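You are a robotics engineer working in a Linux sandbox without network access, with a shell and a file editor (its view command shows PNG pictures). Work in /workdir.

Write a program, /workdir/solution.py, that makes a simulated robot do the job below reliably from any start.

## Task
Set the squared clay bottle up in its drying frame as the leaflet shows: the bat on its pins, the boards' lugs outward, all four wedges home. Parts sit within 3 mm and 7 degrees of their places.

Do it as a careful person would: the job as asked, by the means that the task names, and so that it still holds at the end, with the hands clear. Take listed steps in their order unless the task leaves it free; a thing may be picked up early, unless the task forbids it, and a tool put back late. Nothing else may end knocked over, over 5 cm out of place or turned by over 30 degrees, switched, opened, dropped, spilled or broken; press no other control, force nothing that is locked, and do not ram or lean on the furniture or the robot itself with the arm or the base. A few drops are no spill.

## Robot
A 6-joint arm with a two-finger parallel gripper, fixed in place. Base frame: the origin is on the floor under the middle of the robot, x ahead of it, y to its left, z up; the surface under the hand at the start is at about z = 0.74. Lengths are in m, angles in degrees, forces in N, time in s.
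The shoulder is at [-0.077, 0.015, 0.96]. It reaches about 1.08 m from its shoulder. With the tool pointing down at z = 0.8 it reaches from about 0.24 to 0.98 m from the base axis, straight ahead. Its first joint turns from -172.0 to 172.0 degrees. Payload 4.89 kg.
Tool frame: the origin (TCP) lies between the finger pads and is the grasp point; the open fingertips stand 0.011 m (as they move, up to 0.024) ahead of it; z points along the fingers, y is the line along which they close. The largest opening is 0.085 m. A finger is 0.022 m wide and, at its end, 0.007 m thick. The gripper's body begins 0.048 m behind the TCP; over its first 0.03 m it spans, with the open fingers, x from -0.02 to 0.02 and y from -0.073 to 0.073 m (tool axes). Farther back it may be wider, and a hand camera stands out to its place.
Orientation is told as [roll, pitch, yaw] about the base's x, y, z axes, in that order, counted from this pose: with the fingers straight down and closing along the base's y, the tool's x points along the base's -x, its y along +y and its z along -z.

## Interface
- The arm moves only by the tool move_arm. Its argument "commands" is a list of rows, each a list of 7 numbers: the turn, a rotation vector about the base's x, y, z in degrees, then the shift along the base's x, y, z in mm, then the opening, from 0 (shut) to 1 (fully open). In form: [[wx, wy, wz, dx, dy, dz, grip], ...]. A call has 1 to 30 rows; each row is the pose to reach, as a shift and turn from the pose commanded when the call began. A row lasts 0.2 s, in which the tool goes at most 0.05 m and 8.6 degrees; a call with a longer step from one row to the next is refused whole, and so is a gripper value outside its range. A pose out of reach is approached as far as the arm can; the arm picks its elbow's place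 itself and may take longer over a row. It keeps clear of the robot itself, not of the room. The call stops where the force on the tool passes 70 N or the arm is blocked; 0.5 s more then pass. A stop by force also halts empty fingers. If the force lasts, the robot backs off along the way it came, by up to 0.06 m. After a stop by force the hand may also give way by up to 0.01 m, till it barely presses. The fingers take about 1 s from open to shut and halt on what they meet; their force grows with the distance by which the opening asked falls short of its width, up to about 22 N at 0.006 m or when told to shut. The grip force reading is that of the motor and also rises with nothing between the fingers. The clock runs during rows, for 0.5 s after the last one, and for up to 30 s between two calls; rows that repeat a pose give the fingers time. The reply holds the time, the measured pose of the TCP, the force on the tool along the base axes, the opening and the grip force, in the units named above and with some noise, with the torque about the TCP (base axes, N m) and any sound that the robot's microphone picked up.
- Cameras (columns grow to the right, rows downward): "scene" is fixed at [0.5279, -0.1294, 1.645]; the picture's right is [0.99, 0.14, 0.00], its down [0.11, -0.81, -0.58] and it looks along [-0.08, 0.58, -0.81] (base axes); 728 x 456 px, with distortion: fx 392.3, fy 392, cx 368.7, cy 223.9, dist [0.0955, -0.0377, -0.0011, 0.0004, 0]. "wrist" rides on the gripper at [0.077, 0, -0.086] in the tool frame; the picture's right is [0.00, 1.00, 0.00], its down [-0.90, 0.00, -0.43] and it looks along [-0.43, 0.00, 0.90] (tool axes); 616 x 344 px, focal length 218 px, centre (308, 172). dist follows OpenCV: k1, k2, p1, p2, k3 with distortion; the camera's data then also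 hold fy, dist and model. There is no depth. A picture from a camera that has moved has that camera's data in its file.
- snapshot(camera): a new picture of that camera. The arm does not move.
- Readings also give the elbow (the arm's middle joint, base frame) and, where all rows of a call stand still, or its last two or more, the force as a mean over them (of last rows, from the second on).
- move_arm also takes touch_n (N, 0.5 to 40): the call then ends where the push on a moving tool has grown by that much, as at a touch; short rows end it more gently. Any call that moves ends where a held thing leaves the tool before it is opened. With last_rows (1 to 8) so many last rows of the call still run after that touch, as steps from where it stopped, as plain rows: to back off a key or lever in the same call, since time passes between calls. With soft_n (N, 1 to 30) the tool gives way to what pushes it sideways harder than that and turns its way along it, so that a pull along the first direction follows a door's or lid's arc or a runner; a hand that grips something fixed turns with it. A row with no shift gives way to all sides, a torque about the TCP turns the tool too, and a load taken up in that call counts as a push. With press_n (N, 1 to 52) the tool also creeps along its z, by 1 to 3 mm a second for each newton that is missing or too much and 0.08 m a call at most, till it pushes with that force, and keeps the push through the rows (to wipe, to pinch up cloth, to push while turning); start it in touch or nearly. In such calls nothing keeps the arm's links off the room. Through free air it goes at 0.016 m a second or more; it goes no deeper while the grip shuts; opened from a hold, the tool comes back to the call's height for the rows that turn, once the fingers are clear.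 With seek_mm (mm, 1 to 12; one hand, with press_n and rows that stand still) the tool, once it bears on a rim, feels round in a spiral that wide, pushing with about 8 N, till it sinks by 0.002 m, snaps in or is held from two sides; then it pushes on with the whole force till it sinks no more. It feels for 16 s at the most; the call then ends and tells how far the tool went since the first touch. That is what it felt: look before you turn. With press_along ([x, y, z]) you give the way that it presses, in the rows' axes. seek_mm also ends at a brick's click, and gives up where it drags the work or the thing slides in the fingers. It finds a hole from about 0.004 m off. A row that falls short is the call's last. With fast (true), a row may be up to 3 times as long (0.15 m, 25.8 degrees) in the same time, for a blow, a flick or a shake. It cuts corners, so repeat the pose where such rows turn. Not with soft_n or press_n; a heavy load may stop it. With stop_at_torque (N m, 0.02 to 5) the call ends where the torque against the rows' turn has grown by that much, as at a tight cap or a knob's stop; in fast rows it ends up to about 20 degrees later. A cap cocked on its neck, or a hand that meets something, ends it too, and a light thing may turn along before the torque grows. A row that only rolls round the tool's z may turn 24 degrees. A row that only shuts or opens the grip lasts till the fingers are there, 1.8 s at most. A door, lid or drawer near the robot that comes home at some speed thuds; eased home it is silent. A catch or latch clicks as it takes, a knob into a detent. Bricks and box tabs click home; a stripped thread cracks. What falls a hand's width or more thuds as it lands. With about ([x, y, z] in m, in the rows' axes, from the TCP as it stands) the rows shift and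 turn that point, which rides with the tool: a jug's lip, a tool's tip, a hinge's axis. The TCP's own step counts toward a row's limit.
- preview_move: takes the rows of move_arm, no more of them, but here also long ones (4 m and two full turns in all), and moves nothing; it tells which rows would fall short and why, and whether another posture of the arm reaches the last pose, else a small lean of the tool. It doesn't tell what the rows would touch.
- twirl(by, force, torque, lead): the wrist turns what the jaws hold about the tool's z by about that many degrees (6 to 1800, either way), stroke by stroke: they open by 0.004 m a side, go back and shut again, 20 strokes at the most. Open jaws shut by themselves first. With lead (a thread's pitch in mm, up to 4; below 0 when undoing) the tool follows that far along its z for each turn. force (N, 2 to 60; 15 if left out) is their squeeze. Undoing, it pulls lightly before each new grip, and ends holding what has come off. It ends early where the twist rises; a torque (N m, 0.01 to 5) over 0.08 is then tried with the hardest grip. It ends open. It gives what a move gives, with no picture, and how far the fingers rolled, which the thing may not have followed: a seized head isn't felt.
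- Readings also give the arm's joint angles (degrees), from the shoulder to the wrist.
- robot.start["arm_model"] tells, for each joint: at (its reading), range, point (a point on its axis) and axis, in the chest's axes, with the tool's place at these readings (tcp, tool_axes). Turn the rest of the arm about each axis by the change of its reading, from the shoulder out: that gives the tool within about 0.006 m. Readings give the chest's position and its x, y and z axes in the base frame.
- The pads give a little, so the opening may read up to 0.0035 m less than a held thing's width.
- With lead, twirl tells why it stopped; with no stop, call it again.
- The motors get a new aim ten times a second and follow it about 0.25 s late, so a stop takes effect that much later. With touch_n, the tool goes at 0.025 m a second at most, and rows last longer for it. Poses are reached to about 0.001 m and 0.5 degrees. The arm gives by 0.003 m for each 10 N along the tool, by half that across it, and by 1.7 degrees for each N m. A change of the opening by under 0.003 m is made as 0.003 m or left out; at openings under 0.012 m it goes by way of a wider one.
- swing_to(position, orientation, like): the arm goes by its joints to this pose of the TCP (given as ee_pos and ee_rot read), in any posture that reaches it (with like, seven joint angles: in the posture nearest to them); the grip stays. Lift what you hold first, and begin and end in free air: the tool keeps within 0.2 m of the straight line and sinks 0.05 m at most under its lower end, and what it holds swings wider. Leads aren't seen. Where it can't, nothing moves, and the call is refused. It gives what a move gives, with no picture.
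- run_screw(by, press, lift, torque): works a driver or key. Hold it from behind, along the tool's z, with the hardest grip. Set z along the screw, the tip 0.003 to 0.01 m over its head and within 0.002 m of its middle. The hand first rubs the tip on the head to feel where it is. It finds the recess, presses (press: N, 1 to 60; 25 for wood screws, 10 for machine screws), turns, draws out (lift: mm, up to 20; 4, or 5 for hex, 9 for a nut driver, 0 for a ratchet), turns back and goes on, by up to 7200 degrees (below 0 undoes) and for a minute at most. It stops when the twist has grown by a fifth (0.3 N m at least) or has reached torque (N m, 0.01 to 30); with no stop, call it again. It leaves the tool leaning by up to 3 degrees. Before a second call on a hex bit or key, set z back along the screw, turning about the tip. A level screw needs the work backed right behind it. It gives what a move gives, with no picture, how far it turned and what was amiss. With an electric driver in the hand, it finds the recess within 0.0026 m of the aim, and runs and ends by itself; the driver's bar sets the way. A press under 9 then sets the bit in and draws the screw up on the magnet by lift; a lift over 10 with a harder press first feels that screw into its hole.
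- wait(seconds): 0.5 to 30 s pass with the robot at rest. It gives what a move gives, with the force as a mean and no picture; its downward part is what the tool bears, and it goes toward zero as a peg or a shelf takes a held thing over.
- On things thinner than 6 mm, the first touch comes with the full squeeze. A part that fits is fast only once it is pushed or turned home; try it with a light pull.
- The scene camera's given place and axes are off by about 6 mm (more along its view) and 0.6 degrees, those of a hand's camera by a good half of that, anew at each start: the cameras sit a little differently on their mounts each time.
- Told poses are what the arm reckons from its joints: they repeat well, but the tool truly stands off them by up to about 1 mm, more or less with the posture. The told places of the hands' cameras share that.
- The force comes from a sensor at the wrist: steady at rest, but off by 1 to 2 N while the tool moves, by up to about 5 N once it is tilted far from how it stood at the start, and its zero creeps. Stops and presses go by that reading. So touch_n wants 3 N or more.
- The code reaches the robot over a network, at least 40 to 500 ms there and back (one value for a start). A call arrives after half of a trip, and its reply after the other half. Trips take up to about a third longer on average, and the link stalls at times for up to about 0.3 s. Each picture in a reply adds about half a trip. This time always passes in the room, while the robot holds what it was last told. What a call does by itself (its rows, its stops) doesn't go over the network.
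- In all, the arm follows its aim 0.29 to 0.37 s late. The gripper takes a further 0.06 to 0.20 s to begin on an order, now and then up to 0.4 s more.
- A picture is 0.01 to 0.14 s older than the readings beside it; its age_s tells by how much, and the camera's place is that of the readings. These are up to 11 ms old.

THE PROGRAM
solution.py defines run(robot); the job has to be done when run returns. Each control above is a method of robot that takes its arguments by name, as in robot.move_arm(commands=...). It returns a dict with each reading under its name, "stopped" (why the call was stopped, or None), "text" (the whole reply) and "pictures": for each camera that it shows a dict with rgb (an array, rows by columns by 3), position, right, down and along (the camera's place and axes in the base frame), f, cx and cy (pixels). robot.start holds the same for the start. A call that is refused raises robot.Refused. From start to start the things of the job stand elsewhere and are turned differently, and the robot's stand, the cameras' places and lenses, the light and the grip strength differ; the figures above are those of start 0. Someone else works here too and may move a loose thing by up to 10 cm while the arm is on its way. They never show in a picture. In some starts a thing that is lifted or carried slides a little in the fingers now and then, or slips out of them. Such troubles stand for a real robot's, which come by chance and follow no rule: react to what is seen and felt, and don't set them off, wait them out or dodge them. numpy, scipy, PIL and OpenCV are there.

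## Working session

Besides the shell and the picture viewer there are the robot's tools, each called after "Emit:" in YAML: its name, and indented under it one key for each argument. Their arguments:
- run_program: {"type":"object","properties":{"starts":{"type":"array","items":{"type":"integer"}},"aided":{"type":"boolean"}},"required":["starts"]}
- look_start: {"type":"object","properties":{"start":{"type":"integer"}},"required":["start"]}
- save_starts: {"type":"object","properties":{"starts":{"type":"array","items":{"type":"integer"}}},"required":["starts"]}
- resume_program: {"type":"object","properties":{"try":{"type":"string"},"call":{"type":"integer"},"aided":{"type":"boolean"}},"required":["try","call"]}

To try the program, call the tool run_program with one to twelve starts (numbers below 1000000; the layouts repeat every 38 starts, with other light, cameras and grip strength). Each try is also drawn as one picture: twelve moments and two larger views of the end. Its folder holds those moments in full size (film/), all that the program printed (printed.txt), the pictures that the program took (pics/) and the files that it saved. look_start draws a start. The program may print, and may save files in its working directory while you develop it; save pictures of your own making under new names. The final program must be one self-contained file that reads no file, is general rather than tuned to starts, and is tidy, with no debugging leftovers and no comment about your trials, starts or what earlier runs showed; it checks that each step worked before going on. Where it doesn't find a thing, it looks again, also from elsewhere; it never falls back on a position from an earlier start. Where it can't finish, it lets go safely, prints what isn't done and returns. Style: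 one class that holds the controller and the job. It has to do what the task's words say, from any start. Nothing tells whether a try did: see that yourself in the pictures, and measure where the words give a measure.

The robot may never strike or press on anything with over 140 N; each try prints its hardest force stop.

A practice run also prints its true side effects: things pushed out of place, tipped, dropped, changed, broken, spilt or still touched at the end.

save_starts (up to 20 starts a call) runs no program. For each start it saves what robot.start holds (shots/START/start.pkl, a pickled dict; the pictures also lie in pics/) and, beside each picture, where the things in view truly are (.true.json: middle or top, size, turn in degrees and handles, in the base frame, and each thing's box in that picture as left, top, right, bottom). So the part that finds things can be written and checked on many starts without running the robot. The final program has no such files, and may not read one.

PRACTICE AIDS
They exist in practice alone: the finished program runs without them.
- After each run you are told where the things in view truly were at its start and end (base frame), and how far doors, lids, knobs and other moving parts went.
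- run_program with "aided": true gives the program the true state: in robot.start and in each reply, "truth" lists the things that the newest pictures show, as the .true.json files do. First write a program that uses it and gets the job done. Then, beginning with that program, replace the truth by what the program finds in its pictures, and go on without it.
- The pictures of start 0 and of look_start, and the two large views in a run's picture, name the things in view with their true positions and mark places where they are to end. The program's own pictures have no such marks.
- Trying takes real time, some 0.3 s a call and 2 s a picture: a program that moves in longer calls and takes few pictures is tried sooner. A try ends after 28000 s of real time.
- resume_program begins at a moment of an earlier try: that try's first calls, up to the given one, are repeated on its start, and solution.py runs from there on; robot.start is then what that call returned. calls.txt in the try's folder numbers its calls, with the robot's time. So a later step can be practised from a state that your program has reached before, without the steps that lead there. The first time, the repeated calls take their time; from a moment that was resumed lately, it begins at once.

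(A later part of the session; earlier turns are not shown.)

```bash
cd /workdir; cat src/f_job.py
```

```text
# ---------------------------------------------------------------- the job

def step(name, shape, anchor, pose, turns, way, side=0):
    """A step of the leaflet: a thing of this shape is to sit at pose in its anchor, on one of the anchor's sides."""
    outer = turn(z=90 * side)
    return Record(name=name, shape=shape, anchor=anchor, poses=[outer @ pose @ turn(z=angle) for angle in turns],
                  way=placed(outer, np.array(way, float)))


def board_step(side):
    return step(f"board {side + 1}", BOARD, BAT, shift(0, SLOT_RADIUS, -SLOT_DEPTH), [0], [(0, 18, 42), (0, 0.3, 22.5)], side)


def wedge_step(side):
    return step(f"wedge {side + 1}", WEDGE, COLLAR, shift(0, 39.1, COLLAR_HEIGHT), [0], [(0, 8, 62), (0, 1.8, 38)], side)


SQUARE = (0, 90, 180, 270)
STEPS = [step("bat", BAT, WHEEL, shift(z=BAT_HEIGHT), (0, 180), [(0, 0, 40), (0, 0, 19)]),
         board_step(0), board_step(1),
         step("bottle", BOTTLE, BAT, shift(-0.3, 0.3), SQUARE, [(30, -30, 18), (3, -3, 6), (0, 0, 3.5)]),
         board_step(2), board_step(3),
         step("collar", COLLAR, BAT, shift(z=LUG_TOP - SLOT_DEPTH), SQUARE, [(0, 0, 95), (0, 0, 29)]),
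         *map(wedge_step, range(4))]
COUNTS = [(WHEEL, 1), (BAT, 1), (BOTTLE, 1), (COLLAR, 1), (RACK, 1), (BOARD, 4), (WEDGE, 4)]
# Views over the table: azimuth from the wheel's, distance from the base, the camera's heading and its slant.
SURVEY = [(28, 720, -90, 0), (20, 840, 0, 24), (16, 560, 0, 0), (-2, 700, 90, 0), (-12, 840, 0, 24),
          (-22, 700, -90, 0), (-28, 500, 0, 0), (-36, 820, 0, 24), (-44, 680, 90, 0)]
TRAVEL_HEIGHT = 1000.0
HOPS = [(0, 0), (0, 2), (0, -2), (2, 0), (-2, 0), (0, 4.5), (0, -4.5), (4, 0), (-4, 0), (0, 7), (0, -7)]
IN_HAND, SLID = (1.5, 0.15, 1.5, 0.15, 0.2, 0.2), (1.5, 3, 1.5, 0.4, 0.2, 3)
SEATED, STILL = (0.1, 0.1, 0.5, 0.5, 0.5, 0.15), (0.01, 0.01, 0.1, 0.2, 0.2, 0.02)
PARTS, RACKS = ("bat", "board", "bottle", "collar", "wedge"), ("board rack", "wedge rack")
MOST_MOVES, MOST_MISHAPS = 80, 8


def among(thing, things):
    return any(thing is other for other in things)


class Job:
    """Controls the arm and does the job. InterruptedError is a mishap that another attempt may get over."""

    def __init__(self, robot):
        self.robot = robot
        self.things, self.room = [], None
        self.mount, self.camera_offsets = MOUNT, []
        self.held, self.grip, self.last_seen = None, None, None
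        self.opening, self.tries = FULLY_OPEN, 0
        self.read(robot.start)

    # ------------------------------------------------------------ moving

    def read(self, reply):
        axes = Rotation.from_euler("xyz", reply["ee_rot"], degrees=True).as_matrix() @ DOWN[:3, :3]
        self.tool = frame(axes, 1000 * np.asarray(reply["ee_pos"]))
        self.width = 1000 * reply["grip_width"]
        self.force = np.asarray(reply["force"])
        if self.held:
            self.held.pose = self.tool @ self.grip.hold

    def send(self, poses, **options):
        """Runs through the poses, one row each. False if the arm stopped early or fell short."""
        size = 30 if options else 20
        for first in range(0, len(poses), size):
            rows = poses[first:first + size]
            commands = [[*map(float, np.concatenate(difference(self.tool, pose))), self.opening / FULLY_OPEN] for pose in rows]
            try:
                reply = self.robot.move_arm(commands=commands, **options)
            except self.robot.Refused as refusal:
                raise InterruptedError("a move was refused") from refusal
            self.read(reply)
            if self.held and self.width < self.grip.width - 4:
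                lost, self.held = self.held, None
                self.lose(lost, middle(lost))
                raise InterruptedError(f"the {lost.shape.name} slipped out of the fingers")
            if reply["stopped"] or apart(self.tool, rows[-1])[1] > 12:
                return False
        return True

    def follow(self, poses):
        """Moves through free air."""
        rows, last = [], self.tool
        for pose, following in zip(poses, poses[1:] + [None]):
            if following is None or (np.array(apart(last, following)) > (7.5, 30)).any():
                rows += line(last, pose, 30)
                last = pose
        if not self.send(rows + rows[-1:]):
            self.send(line(self.tool, raised(self.tool, self.tool[2, 3] + 40), 10))
            raise InterruptedError("the arm was stopped on its way")

    def feel(self, poses, force=4.0, pace=1.5):
        """Creeps through the poses. False if it touched something before the last."""
        rows = [row for start, end in zip([self.tool] + poses, poses) for row in line(start, end, pace, 1.0)]
        return self.send(rows, touch_n=force)

    def set_opening(self, opening):
        self.opening = float(np.clip(opening, 0, FULLY_OPEN))
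        self.send([self.tool] * 3)

    def measure(self, tools):
        load = skin_of(self.held.shape, self.grip.hold) if self.held else None
        return leeway(tools, self.grip.width if self.held else self.opening, self.obstacles(), self.room, load)

    def way_to(self, tool):
        far = apart(self.tool, tool)[1] > 130
        return route(self.tool, tool, self.measure, 18.0, TRAVEL_HEIGHT if far and not self.held else 0.0)

    def go(self, tool):
        path = self.way_to(tool)
        if path is None:
            raise InterruptedError("there is no free way")
        self.follow(path)

    # ------------------------------------------------------------ looking

    def all(self, shape):
        return [thing for thing in self.things if thing.shape is shape]

    def others(self, thing):
        return [other for other in self.things if other is not thing]

    def obstacles(self):
        return self.others(self.held)

    def snap(self):
        data = self.robot.snapshot(camera="wrist")["pictures"]["wrist"]
        camera = told_camera(data)
        self.camera_offsets.append(np.concatenate(difference(camera, self.tool @ MOUNT)))
        picture = make_picture(data, tool_from_camera(camera, np.mean(self.camera_offsets[:13], 0)), self.width, self.mount)
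        picture.told = camera
        return picture

    def look(self, target, distance, headings, slant):
        """Pictures of a spot from about these headings, which count from the way out from the base."""
        pictures = []
        for heading in headings:
            views = [viewpoint(target, distance + back, bearing(target) + heading * share + aside, slant + steeper)
                     for back, steeper, share, aside in product((0, 60, 130), (0, -12, 12), (1, 0.6, 0.25), (0, 15))]
            found = self.measure(views)
            paths = (self.way_to(views[index]) for index in np.flatnonzero((found.gap > 30) & (found.slack > 2))[:4])
            path = next(filter(None, paths), None)
            if path:
                self.follow(path)
                pictures.append(self.snap())
        return pictures

    def close_look(self, thing):
        return self.look(middle(thing), 200 + thing.shape.radius, (-55, 55), 28)

    def spot_wheel(self):
        """Roughly where the wheel is: the bluest disc of its size."""
        azimuth = bearing(self.robot.start["ee_pos"])
        self.follow([raised(self.tool, 1110.0)])
        self.follow(arc(self.tool, viewpoint(polar(660, azimuth), 620, azimuth, 14)))
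        picture = self.snap()
        grid = level_grid(polar(660, azimuth, 785), 700, 4.0)
        blueness, valid = from_above(picture, picture.tones[..., 2].copy(), grid, 70)
        blueness = np.where(valid, np.minimum(blueness - np.median(blueness[valid]), 0.6), 0).astype(np.float32)
        radii = 4 * np.hypot(*np.mgrid[-32:33, -32:33])
        disc, rim = radii < 95, (radii > 101) & (radii < 125)
        match = cv2.filter2D(blueness, -1, disc / disc.sum() - rim / rim.sum())
        match[np.abs(norm(grid[..., :2], axis=2) - 690) > 210] = 0
        return grid.reshape(-1, 3)[match.argmax()].astype(float)

    def sweep(self, wheel, variation):
        """Pictures of the whole work area. Each variation stands a little elsewhere."""
        azimuth = bearing(wheel) + (0, 7, -7)[variation % 3]
        views = [(polar(radius + (0, 60, -60)[variation % 3], azimuth + aside), 430, azimuth + aside + heading, slant)
                 for aside, radius, heading, slant in SURVEY]
        views += [(wheel, 300, azimuth + heading, slant) for heading, slant in ((-90, 20), (0, 29), (90, 20))]
        pictures = []
        for target, height, heading, slant in views:
            view = viewpoint(target, height / np.cos(np.radians(slant)), heading, slant)
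            path = self.way_to(view) if self.room else arc(self.tool, view)
            if path and posture(path).slack.min() > 0:
                self.follow(path)
                pictures.append(self.snap())
        return pictures

    def missing(self):
        return [(shape, count - len(self.all(shape))) for shape, count in COUNTS if len(self.all(shape)) < count]

    def is_double(self, trial, thing=None):
        """Whether a fit has ended on another known thing of its kind."""
        return any(coincide(trial, other, 0.6) for other in self.all(trial.shape) if other is not thing)

    def add_missing(self, pictures, centre, reach, unusual):
        fields = edge_fields(pictures, centre, reach)
        for shape, count in self.missing():
            found = find(shape, count, self.things, pictures, fields, unusual)
            for thing in found:
                refine = orient_wheel if shape is WHEEL else settle
                refine(thing, nearest_pictures(pictures, middle(thing)), self.things + found)
            self.things += [thing for thing in found if not self.is_double(thing)]
        self.add_supports(pictures)

    def add_supports(self, pictures):
        """The bat's stand and the wedges' rack, which are known by what they bear."""
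        for bat in self.all(BAT):
            if abs(bat.pose[2, 3] - STAND_TOP - BAT_HEIGHT) < 3:
                self.things = [thing for thing in self.things if thing.shape is not STAND]
                self.things.append(Record(shape=STAND, pose=shift(*bat.pose[:2, 3], TABLE), merit=0.0))
        for stand in self.all(STAND):
            orient_stand(stand, nearest_pictures(pictures, middle(stand), 3), self.others(stand))
        racked = [wedge for wedge in self.all(WEDGE) if wedge.level and wedge.pose[2, 2] > 0.9 and not self.on_wheel(wedge)]
        if racked and not any(off_slot(racked[-1].pose, rack) < 17 for rack in self.all(WEDGE_RACK)):
            self.things = [thing for thing in self.things if thing.shape is not WEDGE_RACK]
            self.things.append(rack_of(racked[::-1], pictures, self.things))
        for wedge, rack in product(racked, self.all(WEDGE_RACK)):
            wedge.pose = min((wedge.pose @ flip for flip in WEDGE.flips), key=lambda pose: off_slot(pose, rack))

    def survey(self):
        """Calibrates the camera, finds the parts and maps the table."""
        spot = self.spot_wheel()
        pictures = []
        for variation in range(3):
            pictures += self.sweep(spot, variation)
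            if variation == 0:
                for picture in pictures:
                    picture.tool = tool_from_camera(picture.told, np.mean(self.camera_offsets, 0))
                    set_mount(picture, MOUNT)
                self.mount = calibrate(pictures)
            self.add_missing(pictures, polar(700, bearing(spot) - 8), 640, variation > 0)
            if not self.missing():
                self.room = map_room(pictures, self.things, middle(self.all(WHEEL)[0]))
                return
        raise RuntimeError(f"I can't find every {self.missing()[0][0].name}")

    def lose(self, thing, spot):
        self.things = self.others(thing)
        self.last_seen = np.array([spot[0], spot[1], TABLE + 30])

    def hunts(self):
        """Pictures, with the square they cover: round where a thing was last seen, then further off, then everywhere."""
        spot, wheel = self.last_seen, middle(self.all(WHEEL)[0])
        yield self.look(spot, 370, (-75, 0, 75), 22), spot, 190
        yield self.look(spot, 520, (-110, -35, 35, 110), 22), spot, 380
        for variation in range(2):
            yield self.sweep(wheel, variation), polar(700, bearing(wheel) - 8), 640

    def search(self):
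        """Looks for lost things. A doubtful find has to bear a closer look."""
        for pictures, centre, reach in self.hunts():
            known = list(self.things)
            if pictures:
                self.add_missing(pictures, centre, reach, True)
            for thing in self.things:
                if thing.shape.name in PARTS and not among(thing, known) and (thing.score < DOUBTFUL or not thing.level):
                    if not self.refit(thing, self.close_look(thing)):
                        self.things = self.others(thing)
            if not self.missing():
                return
        raise RuntimeError(f"I can't find every {self.missing()[0][0].name}")

    def refit(self, thing, pictures):
        """Fits a resting thing anew; False if the pictures don't show it there."""
        way = min(thing.shape.rests, key=lambda way: norm(np.abs(way.pose[2, :3]) - np.abs(thing.pose[2, :3])))
        others = self.others(thing)
        variants = [turn(), *way.variants] if thing.shape is BOARD and not thing.level else [turn()]
        trial = best_fit(thing.shape, [thing.pose @ variant for variant in variants], pictures, others,
                         way.spread if thing.level else FREE)
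        kept = apart(trial.pose, thing.pose)[0] < 20
        settle(trial, pictures, others, min(thing.lead, 25.0) * kept)
        if trial.score < 0.6 * min(thing.score, 0.55) or not plausible(trial, way, pictures) or self.is_double(trial, thing):
            return False
        vars(thing).update(vars(trial))
        return True

    def notice_moves(self, pictures):
        """Drops from the map what these pictures should show clearly, but don't."""
        for thing in self.things:
            close = [picture for picture in pictures if norm(picture.camera[:3, 3] - middle(thing)) < 450]
            if thing.shape.name in PARTS + RACKS and not self.on_wheel(thing):
                share, count = agreement(thing, close, self.things)
                if share < 0.13 and count > 120:
                    self.lose(thing, middle(thing))
        if self.missing():
            raise InterruptedError(f"a {self.missing()[0][0].name} is not where it was")

    def inspect(self, thing):
        pictures = self.close_look(thing)
        if not self.refit(thing, pictures):
            self.lose(thing, middle(thing))
        self.notice_moves(pictures)
        self.add_supports(pictures)
        return pictures

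    # ------------------------------------------------------------ taking and placing

    def back_off(self):
        self.follow(line(self.tool, self.tool @ shift(z=-HOVER), 10))
< truncated lines 295-343 >
... = shift(*middle(self.held)), [self.tool] * 3, 0.0
        for yaws, rise, heading in product(((-16, 16), (32, 16), (-32, -16), (0, 0)), (0, 15, 40), (45, 135)):
            tools = [shift(*polar(aside, heading, rise)) @ centre @ turn(z=yaw) @ inv(centre) @ self.tool
                     for aside, yaw in zip((-9, 9, 0), (*yaws, 0))]
            found = self.measure(tools)
            gap = min(found.gap.min(), found.height.min())
            if gap > 7:
                return tools
            if gap > best_gap:
                best, best_gap = tools, gap
        return best

    def measure_hold(self, spot):
        """Sees how the thing sits in the fingers, against three backgrounds."""
        pictures = []
        for tool in self.tour():
            self.follow([tool])
            pictures.append(self.snap())
        picture = overlaid(pictures)
        turned_over = self.grip.origin[2, :3] @ self.held.pose[2, :3] < 0.8
        slides = product((0, 4, -4, 9, -9), (0, 4, -4) if turned_over else (0,), (0, 3, 6, 10))
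        same, slid = self.fit_hold(picture, [(0, 0, 0)], IN_HAND), self.fit_hold(picture, slides, SLID)
        best = slid if slid.score > same.score + (0.0 if self.grip.slid else 0.06) else same
        self.grip.hold, self.held.pose = inv(picture.tool) @ best.pose, best.pose
        self.grip.edges, self.grip.slid = edge_offsets(best, picture, self.obstacles()), False
        self.check_anchor(spot.anchor, pictures[-1])

    def check_anchor(self, anchor, picture):
        if anchor is FLOOR or anchor.shape is WHEEL:
            return
        fit(anchor, [picture], self.things, STILL, reaches=(3, 2, 1.5))
        share, count = agreement(anchor, [picture], self.things)
        if anchor.shape.name in RACKS and share < 0.2 and count > 60:
            self.lose(anchor, middle(anchor))
            raise InterruptedError(f"the {anchor.shape.name} has been moved")

    def edges_kept(self, picture):
        """The share of the held thing's edges that are just where they were when it was measured."""
        held = Record(shape=self.held.shape, pose=picture.tool @ self.grip.hold)
        before, now = self.grip.edges, edge_offsets(held, picture, self.obstacles())
        both = np.isfinite(before) & ~np.isnan(now)
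        return ((np.abs(now[both] - before[both]) < 0.6).sum() + 3) / (both.sum() + 3)

    def short_of(self, spot):
        return (self.held.pose - spot.anchor.pose @ spot.pose)[2, 3]

    def tool_for(self, spot, pose, x=0.0, y=0.0, z=0.0):
        """The tool pose that brings the held thing to a pose at this spot, shifted along the spot's level axes."""
        axes = turn(z=bearing(pose[:, 0]))[:3, :3]
        return spot.anchor.pose @ shift(*axes @ (x, y, z)) @ pose @ inv(self.grip.hold)

    def insert(self, spot, hops):
        """Brings the held thing to the entry and feels it home, trying each hop aside. If it fails, it draws back."""
        def lifted(extra=0.0):
            return shift(z=max(0.0, entry - self.short_of(spot)) + extra) @ self.tool

        entry = (spot.way[-1] - spot.pose)[2, 3]
        self.feel([self.tool_for(spot, pose) for pose in spot.way], pace=3.0)
        picture = self.snap()
        self.grip.slid = self.edges_kept(picture) < 0.38
        if not self.grip.slid:
            self.check_anchor(spot.anchor, picture)
            for x, y in hops:
                self.feel([lifted(), self.tool_for(spot, spot.way[-1], x, y)], 6.0)
                self.feel([self.tool_for(spot, spot.pose, x, y, -4)], pace=1.2)
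                if spot.anchor is FLOOR:
                    return True
                if self.short_of(spot) < max(entry - 11, 4.0):
                    if self.short_of(spot) > 1.8 and entry > 11:
                        self.feel([self.tool_for(spot, spot.pose, x / 2, y / 2, -5)], 14.0, 1.2)
                    return True
        self.follow(line(self.tool, lifted(8), 8) + line(lifted(8), self.tool_for(spot, spot.way[0], z=8), 8))
        return False

    def let_go(self):
        self.held = None
        self.set_opening(self.grip.opening)
        self.back_off()

    def put(self, places):
        """Puts the held thing in the best of these places."""
        costs = placing_costs(inv(self.grip.hold), self.grip.opening, places, self.obstacles(), self.room) if places else []
        if min(costs, default=np.inf) == np.inf:
            raise InterruptedError(f"the {self.held.shape.name} sits too badly in the fingers")
        spot = places[np.argmin(costs)]
        self.go(self.tool_for(spot, spot.way[0]))
        for count in (1, 3, 5, len(HOPS)):
            self.measure_hold(spot)
            if self.insert(spot, HOPS[:count]):
                self.held.pose, self.held.level = spot.anchor.pose @ spot.pose, True
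                return self.let_go()
        raise InterruptedError(f"the {self.held.shape.name} doesn't go in")

    def set_aside(self, attempt):
        """Puts the held thing down: in a rack, on the table or where it came from; at last, just as it is held."""
        places = self.table_places(self.held)
        if attempt == 0:
            for spot in places:
                spot.cost += 6
            places += rack_places(self.held.shape, self.obstacles())
            if self.held.shape.name in ("bat", "bottle", "collar"):
                places.append(place(FLOOR, self.grip.origin, [(0, 0, LIFT), (0, 0, 10)], 3.0))
        if attempt < 2:
            return self.put(places)
        for spot in places[:1]:
            way = (middle(Record(shape=self.held.shape, pose=spot.pose)) - middle(self.held)) * [1, 1, 0]
            self.follow(self.way_to(shift(*way) @ self.tool) or [self.tool])
        self.feel([shift(z=TABLE - 8 - lowest(self.held)) @ self.tool], pace=2.0)
        self.lose(self.held, middle(self.held))
        self.let_go()

    def drag(self, plan):
        self.set_opening(0)
        self.go(shift(z=SKIM) @ plan.tool @ shift(z=-HOVER))
        if not self.has_moved(plan.thing, self.snap()):
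            if self.feel([shift(z=SKIM) @ plan.tool], pace=2.5):
                self.feel([shift(z=-5) @ plan.tool])
                pressed = shift(z=-2) @ self.tool
                self.feel([pressed, shift(*plan.way) @ pressed], 25.0, 6.0)
                self.follow([shift(z=SKIM + 3) @ self.tool])
            self.back_off()
        self.lose(plan.thing, middle(plan.thing) + 0.7 * plan.way)

    # ------------------------------------------------------------ the steps

    def on_wheel(self, thing):
        return any(norm((middle(thing) - middle(wheel))[:2]) < 90 and lowest(thing) > 778 for wheel in self.all(WHEEL))

    def places_of(self, step):
        return [place(anchor, pose, step.way) for anchor in self.all(step.anchor) for pose in step.poses]

    def table_places(self, thing):
        return table_places(thing.shape, self.others(thing), self.room, middle(thing))

    def misses(self, thing, step):
        """By how many degrees and mm a thing is off its place."""
        centre = shift(*thing.shape.middle)
        return min((apart(thing.pose @ centre, spot.anchor.pose @ spot.pose @ centre) for spot in self.places_of(step)),
                   default=(180.0, np.inf))

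    def sitter(self, step, angle=6.0, distance=3.0):
        """The thing that is in this step's place, if any."""
        return next((thing for thing in self.all(step.shape) if self.on_wheel(thing)
                     and (np.array(self.misses(thing, step)) < (angle, distance)).all()), None)

    def confirm(self, thing, step, pictures):
        """Weighs a thing's sitting in its place against its standing proud, askew or the wrong way round."""
        seat = min((spot.anchor.pose @ spot.pose for spot in self.places_of(step)),
                   key=lambda pose: apart(pose, thing.pose)[0])
        others = self.others(thing)
        home = best_fit(thing.shape, [seat], pictures, others, SEATED)
        starts = [shift(z=z) @ seat for z in (0, 6, 13, 21)] + [seat @ flip for flip in thing.shape.flips[2:3]]
        rival = best_fit(thing.shape, starts, pictures, others, FREE)
        clearly = evidence(rival, pictures, others) > 1.3 * evidence(home, pictures, others) + 25
        best = rival if clearly else home
        thing.pose, thing.score, thing.level = best.pose, best.score, not clearly
        if best.score < 0.2 and agreement(best, pictures, others)[1] > 40:
            self.lose(thing, middle(thing))

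    def check_frame(self, steps, headings):
        pictures = self.look(middle(self.all(WHEEL)[0]) + 90 * UP, 270, headings, 30)
        for step in STEPS:
            thing = self.sitter(step, 15.0, 25.0)
            if thing and (among(step, steps) or step.shape.name in ("bat", "collar")):
                self.confirm(thing, step, pictures)
                if step.shape is BAT and thing.pose[:2, 1] @ thing.pose[:2, 3] < 0:
                    thing.pose = thing.pose @ turn(z=180)
        self.notice_moves(pictures)

    def stopovers(self, thing, step):
        """The places in a rack from which a thing can go straight to its step."""
        others, places = self.others(thing), []
        for spot in rack_places(thing.shape, others):
            stood = Record(shape=thing.shape, pose=spot.anchor.pose @ spot.pose)
            onward = choose(stood, thing.shape.grasps, self.places_of(step), others, self.room)
            if onward:
                spot.cost = max(0.0, onward.cost - 4)
                places.append(spot)
        return places

    def best_plan(self, things, places_for, any_grasp=True):
        plans = []
        for thing in things:
            places = places_for(thing)
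            for options in [thing.shape.grasps] + thing.shape.other_grasps * any_grasp:
                plans.append(choose(thing, options, places, self.things, self.room))
        return min(filter(None, plans), key=lambda plan: plan.cost, default=None)

    def plan(self, things, step):
        """Takes one of the things to its place or, if that is too tight, to where it can be taken better; or None."""
        ways = [(0, lambda thing: self.places_of(step)), (4, lambda thing: self.stopovers(thing, step)),
                (5 + self.tries, self.table_places)]
        best = None
        for toll, places_for in ways:
            if best is None or best.cost > toll + 2:
                plan = self.best_plan(things, places_for, any_grasp=toll > 0)
                if plan and (best is None or plan.cost + toll < best.cost):
                    best, plan.cost = plan, plan.cost + toll
        return best

    def move_away(self, thing):
        """Puts a thing on a free spot of the table. False if it can't be taken."""
        pictures = self.inspect(thing)
        plan = self.best_plan([thing], self.table_places)
        if plan:
            self.take(plan, pictures)
            self.put(plan.places)
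        return plan is not None

    def make_room(self, thing):
        """Draws a lying thing that can't be taken to a better spot, or moves a neighbour out of the way."""
        def gap_to(other):
            return gaps(skin_of(thing.shape, thing.pose), [other], reach=70.0).min()

        plan = drag_plan(thing, self.things, self.room)
        if plan:
            return self.drag(plan)
        for other in sorted(self.loose(), key=gap_to):
            if other is not thing and gap_to(other) < 70 and self.move_away(other):
                return None
        raise InterruptedError(f"there is no room to take the {thing.shape.name}")

    def loose(self):
        """The parts that are not in their places."""
        done = [self.sitter(step) for step in STEPS]
        return [thing for thing in self.things if thing.shape.name in PARTS and not among(thing, done)]

    def in_the_way(self, step):
        """The loose things of other kinds that this step's thing would meet on its way in."""
        spot = self.places_of(step)[0]
        path = [pose for start, end in zip(spot.way, [*spot.way[1:], spot.pose]) for pose in [start] + line(start, end, 8)]
        points = skin_of(step.shape, spot.anchor.pose @ np.array(path))
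        return [thing for thing in self.loose() if thing.shape is not step.shape and gaps(points, [thing]).min() < 6]

    def advance(self, step):
        """Does the next move towards a step. What is in its way goes first, then what lies on the frame out of place."""
        for thing in self.in_the_way(step)[:1]:
            return self.move_away(thing) or self.make_room(thing)
        free = [thing for thing in self.loose() if thing.shape is step.shape]
        free = [thing for thing in free if self.on_wheel(thing)] or free
        plan = len(free) > 1 and self.plan(free, step)
        thing = plan.thing if plan else free[0]
        pictures = self.inspect(thing)
        if self.sitter(step):
            return None
        plan = self.plan([thing], step)
        if plan is None:
            return self.make_room(thing)
        self.take(plan, pictures)
        self.put(plan.places)
        return self.check_frame([step], (-50, 50)) if self.on_wheel(thing) else None

    def undone(self):
        return [step for step in STEPS if not self.sitter(step)]

    def work(self):
        step, checked, mishaps, failed_puts = None, False, 0, 0
        for _ in range(MOST_MOVES):
            try:
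                if self.room is None:
                    self.survey()
                elif self.held:
                    failed_puts += 1
                    self.set_aside(failed_puts - 1)
                elif self.missing():
                    self.search()
                elif self.undone():
                    self.tries = self.tries + 1 if step is self.undone()[0] else 1
                    step, checked, failed_puts = self.undone()[0], False, 0
                    self.advance(step)
                    mishaps = 0
                elif not checked:
                    self.check_frame(STEPS, (-125, -45, 45, 125))
                    checked = True
                else:
                    return
            except InterruptedError as mishap:
                mishaps += 1
                if mishaps > MOST_MISHAPS:
                    raise RuntimeError(str(mishap)) from mishap
                print(f"Trying again: {mishap}.")
        raise RuntimeError("too much has gone wrong")

    def finish(self):
        """Leaves the hand empty and clear of the work."""
        for attempt in range(3):
            with suppress(InterruptedError):
                if self.held:
                    self.set_aside(attempt)
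        with suppress(InterruptedError):
            self.follow(line(self.tool, raised(self.tool, max(self.tool[2, 3], 1080.0)), 20))


def run(robot):
    job = Job(robot)
    try:
        job.work()
        print("The drying frame is set up.")
    except (RuntimeError, InterruptedError) as trouble:
        print(f"Giving up: {trouble}. Not done: {', '.join(step.name for step in job.undone()) or 'the last check'}.")
    job.finish()
```

```bash
cd /workdir; sed -n 290,350p src/f_job.py; cat src/c_fit.py; cat w/cases.py w/cv.py w/t_hold.py
```

```text
    # ------------------------------------------------------------ taking and placing

    def back_off(self):
        self.follow(line(self.tool, self.tool @ shift(z=-HOVER), 10))

    def has_moved(self, thing, picture):
        trial = Record(shape=thing.shape, pose=thing.pose)
        others = self.others(thing)
        fit(trial, [picture], others, SEATED, reaches=(3, 1.5))
        share, count = agreement(trial, [picture], others)
        return share < 0.4 * thing.score and count > 20

    def take(self, plan, pictures):
        """Grips and lifts a thing. A grasp that fails is thought less of from then on."""
        thing, grasp = plan.thing, plan.grasp
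        grasp.cost += 1.5
        self.set_opening(grasp.opening)
        self.go(thing.pose @ grasp.tool @ shift(z=-HOVER))
        picture = self.snap()
        if self.has_moved(thing, picture):
            raise InterruptedError(f"the {thing.shape.name} has been moved")
        fit(thing, pictures + [picture], self.things, BEDDED if thing.level else FREE, reaches=(2, 1.5))
        target = thing.pose @ grasp.tool
        if not self.feel([target @ shift(z=-25), target], pace=2.5):
            if apart(self.tool, target)[1] > 3:
                self.back_off()
                raise InterruptedError("the fingers met something on their way in")
            self.follow([self.tool @ shift(z=-1.5)])
        if self.has_moved(thing, self.snap()):
            self.back_off()
            raise InterruptedError(f"the {thing.shape.name} has been moved")
        self.set_opening(grasp.width - 9)
        if abs(self.width - grasp.width) > 3.5:
            self.set_opening(grasp.opening)
            self.back_off()
            raise InterruptedError(f"the fingers didn't get the {thing.shape.name}")
        grasp.cost -= 1.5
        hold = inv(self.tool) @ thing.pose
        hold[1, 3] = inv(grasp.tool)[1, 3]
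        self.held = thing
        self.grip = Record(hold=hold, width=self.width, opening=grasp.opening, origin=thing.pose, edges=None, slid=False)
        ends = [self.tool] + [shift(*way) @ self.tool for way in plan.out]
        self.follow([pose for start, end in zip(ends, ends[1:]) for pose in line(start, end, 8)])

    def fit_hold(self, picture, slides, spread):
        """The best fit of the held thing after one of these swings about the pads, shifts aside and sags."""
        pivot = picture.tool @ shift(z=12) @ turn(y=bearing(-picture.tool[2, [2, 0]]))
        starts = [nudged(picture.tool @ self.grip.hold, pivot, (0, swing, 0, aside, 0, sag)) for swing, aside, sag in slides]
        return best_fit(self.held.shape, starts, [picture], self.obstacles(), spread, pivot)

    def tour(self):
        """Three poses that turn the held thing to and fro, with as much room round it as can be had."""
        centre, best, best_gap = shift(*middle(self.held)), [self.tool] * 3, 0.0
        for yaws, rise, heading in product(((-16, 16), (32, 16), (-32, -16), (0, 0)), (0, 15, 40), (45, 135)):
            tools = [shift(*polar(aside, heading, rise)) @ centre @ turn(z=yaw) @ inv(centre) @ self.tool
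                     for aside, yaw in zip((-9, 9, 0), (*yaws, 0))]
            found = self.measure(tools)
            gap = min(found.gap.min(), found.height.min())
            if gap > 7:
                return tools


# ---------------------------------------------------------------- fitting shapes to pictures

def middle(thing):
    return placed(thing.pose, thing.shape.middle[None])[0]


def blocked(shape, points, eye):
    """Which points the shape hides from the eye, all in the shape's frame."""
    near = shape.planes[:, :3] @ points.T + shape.planes[:, 3:]
    far = shape.planes[:, :3] @ eye[:, None] + shape.planes[:, 3:]
    crossing = near / np.where(near == far, 1e-9, near - far)
    enter = np.maximum.reduceat(np.where(near > 0, np.where(far > 0, 2.0, crossing), 0.0), shape.first)
    leave = np.minimum.reduceat(np.where(far > 0, crossing, 1.0), shape.first)
    return (enter < leave).any(0)


def outline(thing, picture, others=(), spacing=1.6):
    """The points on a thing's edges that this picture should show, with their pixels and normals there."""
    shape, eye = thing.shape, picture.camera[:3, 3]
    own_eye = placed(inv(thing.pose), eye[None])[0]
    sight = own_eye - shape.points
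    one, other = (sight * shape.one).sum(1) > 0, (sight * shape.other).sum(1) > 0
    index = np.flatnonzero(np.where(shape.sharp, one | other, one != other))
    scale = picture.f / norm(own_eye - shape.middle)
    index = index[:int(len(index) * min(1.0, shape.pitch * scale / spacing))]
    points = placed(thing.pose, shape.points[index])
    pixels, depth = project(picture, points)
    along = project(picture, points + shape.along[index] @ thing.pose[:3, :3].T)[0] - pixels
    cell = np.clip(pixels.round().astype(int), 0, np.array(picture.usable.shape[::-1]) - 1)
    long_enough = norm(along, axis=1) * depth > (0.12 + 0.06 * (index % 4)) * picture.f
    keep = (picture.usable[cell[:, 1], cell[:, 0]] > 0) & long_enough & (points[:, 2] > TABLE - 6)
    if keep.any():
        keep[keep] = ~blocked(shape, shape.lifted[index[keep]], own_eye)
    ray = unit(middle(thing) - eye)
    for rival in others:
        if rival is not thing and keep.any() and \
                norm(np.cross(middle(rival) - eye, ray)) < rival.shape.radius + shape.radius:
            back = inv(rival.pose)
            starts = points[keep] + unit(eye - points[keep])
            keep[keep] = ~blocked(rival.shape, placed(back, starts), placed(back, eye[None])[0])
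    return Record(picture=picture, index=index[keep], pixels=pixels[keep],
                  normals=unit(along[keep])[:, ::-1] * [1, -1])


def slopes(picture):
    """The picture's layers of colour gradients, each with the steepness from which on one counts as an edge."""
    if picture.slopes is None:
        rgb = blur(picture.rgb.astype(np.float32), 0.7)
        dx, dy = (cv2.Sobel(rgb, -1, k, 1 - k, scale=1 / 8) for k in (1, 0))
        light = blur(rgb.mean(2), 4.0) + 25
        grain = np.median((np.sqrt((dx ** 2 + dy ** 2).sum(2)) / light)[picture.usable > 0])
        picture.slopes = [Record(dx=dx, dy=dy, edge=light * (0.012 + 1.8 * grain))]
    return picture.slopes


def overlaid(pictures):
    """The last picture, with only those edges that most of them share: of a held thing, not of what passes behind."""
    return Record(**{**vars(pictures[-1]), "slopes": [layer for picture in pictures for layer in slopes(picture)]})


def snap_to_edges(seen, reach):
    """For each outline point: how far along its normal the likeliest edge lies, and how much like an edge that is."""
    steps = np.arange(-reach - 0.5, reach + 0.6, 0.5)
    normal = seen.normals[:, None, :].astype(np.float32)
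    spots = seen.pixels[:, None] + steps[:, None] * normal
    profiles = []
    for layer in slopes(seen.picture):
        dx, dy = sample(layer.dx, spots), sample(layer.dy, spots)
        across = norm(dx * normal[..., :1] + dy * normal[..., 1:], axis=2)
        askew = norm(dx * normal[..., 1:] - dy * normal[..., :1], axis=2)
        profiles.append([across, np.maximum(across - askew, 0)] / sample(layer.edge, seen.pixels[None])[0, :, None])
    across, strength = np.sort(profiles, 0)[(len(profiles) - 1) // 2]
    before, peak, after = across[:, :-2], across[:, 1:-1], across[:, 2:]
    merit = (strength ** 2 / (1 + strength ** 2))[:, 1:-1] * ((peak > before) & (peak >= after))
    best = (np.arange(len(merit)), (merit * np.exp(-0.5 * (steps[1:-1] / reach) ** 2)).argmax(1))
    nudge = 0.25 * (before[best] - after[best]) / np.minimum(before[best] - 2 * peak[best] + after[best], -1e-6)
    return steps[1:-1][best[1]] + np.clip(nudge, -0.25, 0.25), merit[best]


def edge_offsets(thing, picture, others):
    """For each of a thing's edge points: the offset of a clear edge there; inf if there is none, nan if out of sight."""
    offsets = np.full(len(thing.shape.points), np.nan)
    for seen in outlines(thing, [picture], others):
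        offset, merit = snap_to_edges(seen, 1.5)
        offsets[seen.index] = np.where(merit > 0.3, offset, np.inf)
    return offsets


def outlines(thing, pictures, others, spacing=1.6):
    return [seen for seen in (outline(thing, picture, others, spacing) for picture in pictures) if len(seen.index) > 3]


def agreement(thing, pictures, others=()):
    """The share of the expected edge points that are there, and their number."""
    merits = [merit * np.exp(-0.5 * (offset / 0.7) ** 2)
              for offset, merit in (snap_to_edges(seen, 1.5) for seen in outlines(thing, pictures, others))]
    merits = np.concatenate(merits) if merits else np.zeros(0)
    return merits.sum() / (len(merits) + 5), len(merits)


def nudged(pose, pivot, state):
    """A pose, turned and shifted by six numbers along the pivot's axes."""
    return pivot @ shift(*state[3:]) @ turn(*state[:3]) @ inv(pivot) @ pose


def fit(thing, pictures, others, spread, pivot=None, reaches=(5, 3, 2, 1.5)):
    """Moves a thing onto its edges. spread tells how far it may turn and shift along the pivot's axes."""
    pivot = shift(*middle(thing)) if pivot is None else pivot
    start, state = thing.pose, np.zeros(6)
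    prior = np.diag(np.asarray(spread, float) ** -2.0)
    for reach in reaches:
        rows, offsets, merits = [], [], []
        for seen in outlines(thing, pictures, others):
            offset, merit = snap_to_edges(seen, reach)
            picture, points = seen.picture, placed(thing.pose, thing.shape.points[seen.index])
            slant = (seen.normals * (seen.pixels - picture.centre)).sum(1, keepdims=True)
            pull = np.hstack([picture.f * seen.normals, -slant]) / project(picture, points)[1][:, None]
            pull = pull @ picture.camera[:3, :3].T @ pivot[:3, :3]
            lever = placed(inv(pivot), points) - state[3:]
            rows.append(np.hstack([np.radians(np.cross(lever, pull)), pull]))
            offsets.append(offset)
            merits.append(merit)
        if not rows:
            break
        rows, offsets, merits = np.concatenate(rows), np.concatenate(offsets), np.concatenate(merits)
        step = np.zeros(6)
        for scale in (reach, reach / 2, reach / 3, reach / 4):
            weights = merits / (1 + ((offsets - rows @ step) / scale) ** 2)
            step = np.linalg.solve(rows.T @ (rows * weights[:, None]) + prior,
                                   rows.T @ (offsets * weights) - prior @ state)
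        state += step
        thing.pose = nudged(start, pivot, state)
    return agreement(thing, pictures, others)[0]
"""cases.py run : replays the run's own program, dumps each in-hand measurement -> run/cases.pkl"""
import sys; sys.path.insert(0,'/workdir/w')
from replay import *
run=sys.argv[1]; d=rundir(run); f=d+'/solution.py'
src=open(f).read() if os.path.exists(f) else open('/workdir/solution.py').read()
g={'__name__':'solution'}; w='/tmp/rp_'+run; os.makedirs(w,exist_ok=True); os.chdir(w); exec(compile(src,f,'exec'),g)
Job=g['Job']; C=[]; R=Replay(run); inv=g['inv']
mh,ins,snap=Job.measure_hold,Job.insert,Job.snap
last=[]
def _snap(s):
    p=snap(s); last.append((R.i,p.tool.copy(),p.camera.copy(),p.opening)); return p
def _mh(s,spot):
    c=dict(shape=s.held.shape.name,prior=s.grip.hold.copy(),anchor=getattr(spot.anchor.shape,'name','floor'))
    C.append(c)
    try: mh(s,spot)
    finally: c.update(n=R.i,pics=last[-3:],hold=s.grip.hold.copy(),things=[(t.shape.name,t.pose.copy()) for t in s.obstacles()],seat=spot.anchor.pose@spot.pose)
def _ins(s,spot,h):
    k=len(last); r=ins(s,spot,h); C[-1].update(ok=r,entry=last[k],end_tool=s.tool.copy(),end_n=R.i); return r
Job.measure_hold,Job.insert,Job.snap=_mh,_ins,_snap
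try: g['run'](R)
except Stop: print('stopped')
pickle.dump(C,open(d+'/cases.pkl','wb')); print(run,len(C))
import sys; sys.path.insert(0,'/workdir/w')
from tv import *
def cases(run,shape=None):
    d,L=readlog(run); out=[]
    for c in pickle.load(open(d+'/cases.pkl','rb')):
        if shape and c['shape']!=shape or 'n' not in c: continue
        mk=lambda n,t,cam,o:make_picture(withrgb(L[n][2]['pictures']['wrist']),t,o,inv(t)@cam)
        r=Record(**c); r.run=run; r.shape=ALL[c['shape']]; r.pics=[mk(*p) for p in c['pics']]; r.entry=mk(*c['entry']) if 'entry' in c else None
        r.things=[Record(shape=ALL[s],pose=P) for s,P in c['things']]; out.append(r)
    return out
def rel(A,B):
    T=inv(A)@B; return '(%5.1f %5.1f %5.1f | %s)'%(*T[:3,3],' '.join('%4.1f'%v for v in Rotation.from_matrix(T[:3,:3]).as_rotvec(degrees=True)))
def show(p,shape,hold,sc=5,label='',raw=False):
    t=Record(shape=shape,pose=p.tool@hold); uv=project(p,placed(t.pose,shape.points))[0]
    im=overlay(p,[] if raw else [t],sc,gain=1.3); x0,y0=np.maximum(uv.min(0)-10,0); x1,y1=np.minimum(uv.max(0)+10,[616,300])
    im=im[int(y0*sc):int(y1*sc),int(x0*sc):int(x1*sc)].copy(); cv2.putText(im,label,(5,20),0,0.6,(0,255,255),2); return im
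if __name__=='__main__':
    run=sys.argv[1]; C={c.n:c for c in cases(run)}; ims=[]
    for a in sys.argv[2:]:
        c=C[int(a.rstrip('pr'))]; ims.append(show(c.pics[-1],c.shape,c.prior if a[-1]=='p' else c.hold,float(os.environ.get('SC',5)),a,a[-1]=='r'))
    mont(ims,'/workdir/w/m1.png',min(4,len(ims)),1)
import sys; sys.path.insert(0,'/workdir/w')
from cv import *
RUNS=[os.path.dirname(f) for f in sorted(glob.glob('/workdir/runs/%s*/cases.pkl'%sys.argv[1]))]
def fh(c,slides,spread,grav):
    p=c.pic; pivot=p.tool@shift(z=12)
    if grav: pivot=pivot@turn(y=np.degrees(np.arctan2(-p.tool[2,0],-p.tool[2,2])))
    st=[nudged(p.tool@c.prior,pivot,(0,a,0,b,0,s)) for a,b,s in slides]
    return best_fit(c.shape,st,[p],c.things,spread,pivot)
for r in RUNS:
    prev=None
    for c in cases(r):
        first=prev is None or getattr(prev,'ok',False); prev=c
        if not first or c.shape.name not in sys.argv[2]: continue
        c.pic=overlaid(c.pics); same=fh(c,[(0,0,0)],IN_HAND,0)
        old=fh(c,list(product((0,4,-4,9,-9),(0,4,-4),(0,5,10))),(1.5,6,1.5,4,0.2,5),0)
        new=fh(c,list(product((0,4,-4,9,-9),(0,),(0,3,6,10))),(1.5,3,1.5,0.3,0.2,3),1)
        print(r[-2:],c.n,c.shape.name,c.anchor[-5:],'%.2f'%same.score,'%+.2f'%(old.score-same.score),rel(same.pose,old.pose)[6:25],'  %+.2f'%(new.score-same.score),rel(same.pose,new.pose)[6:25])
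```

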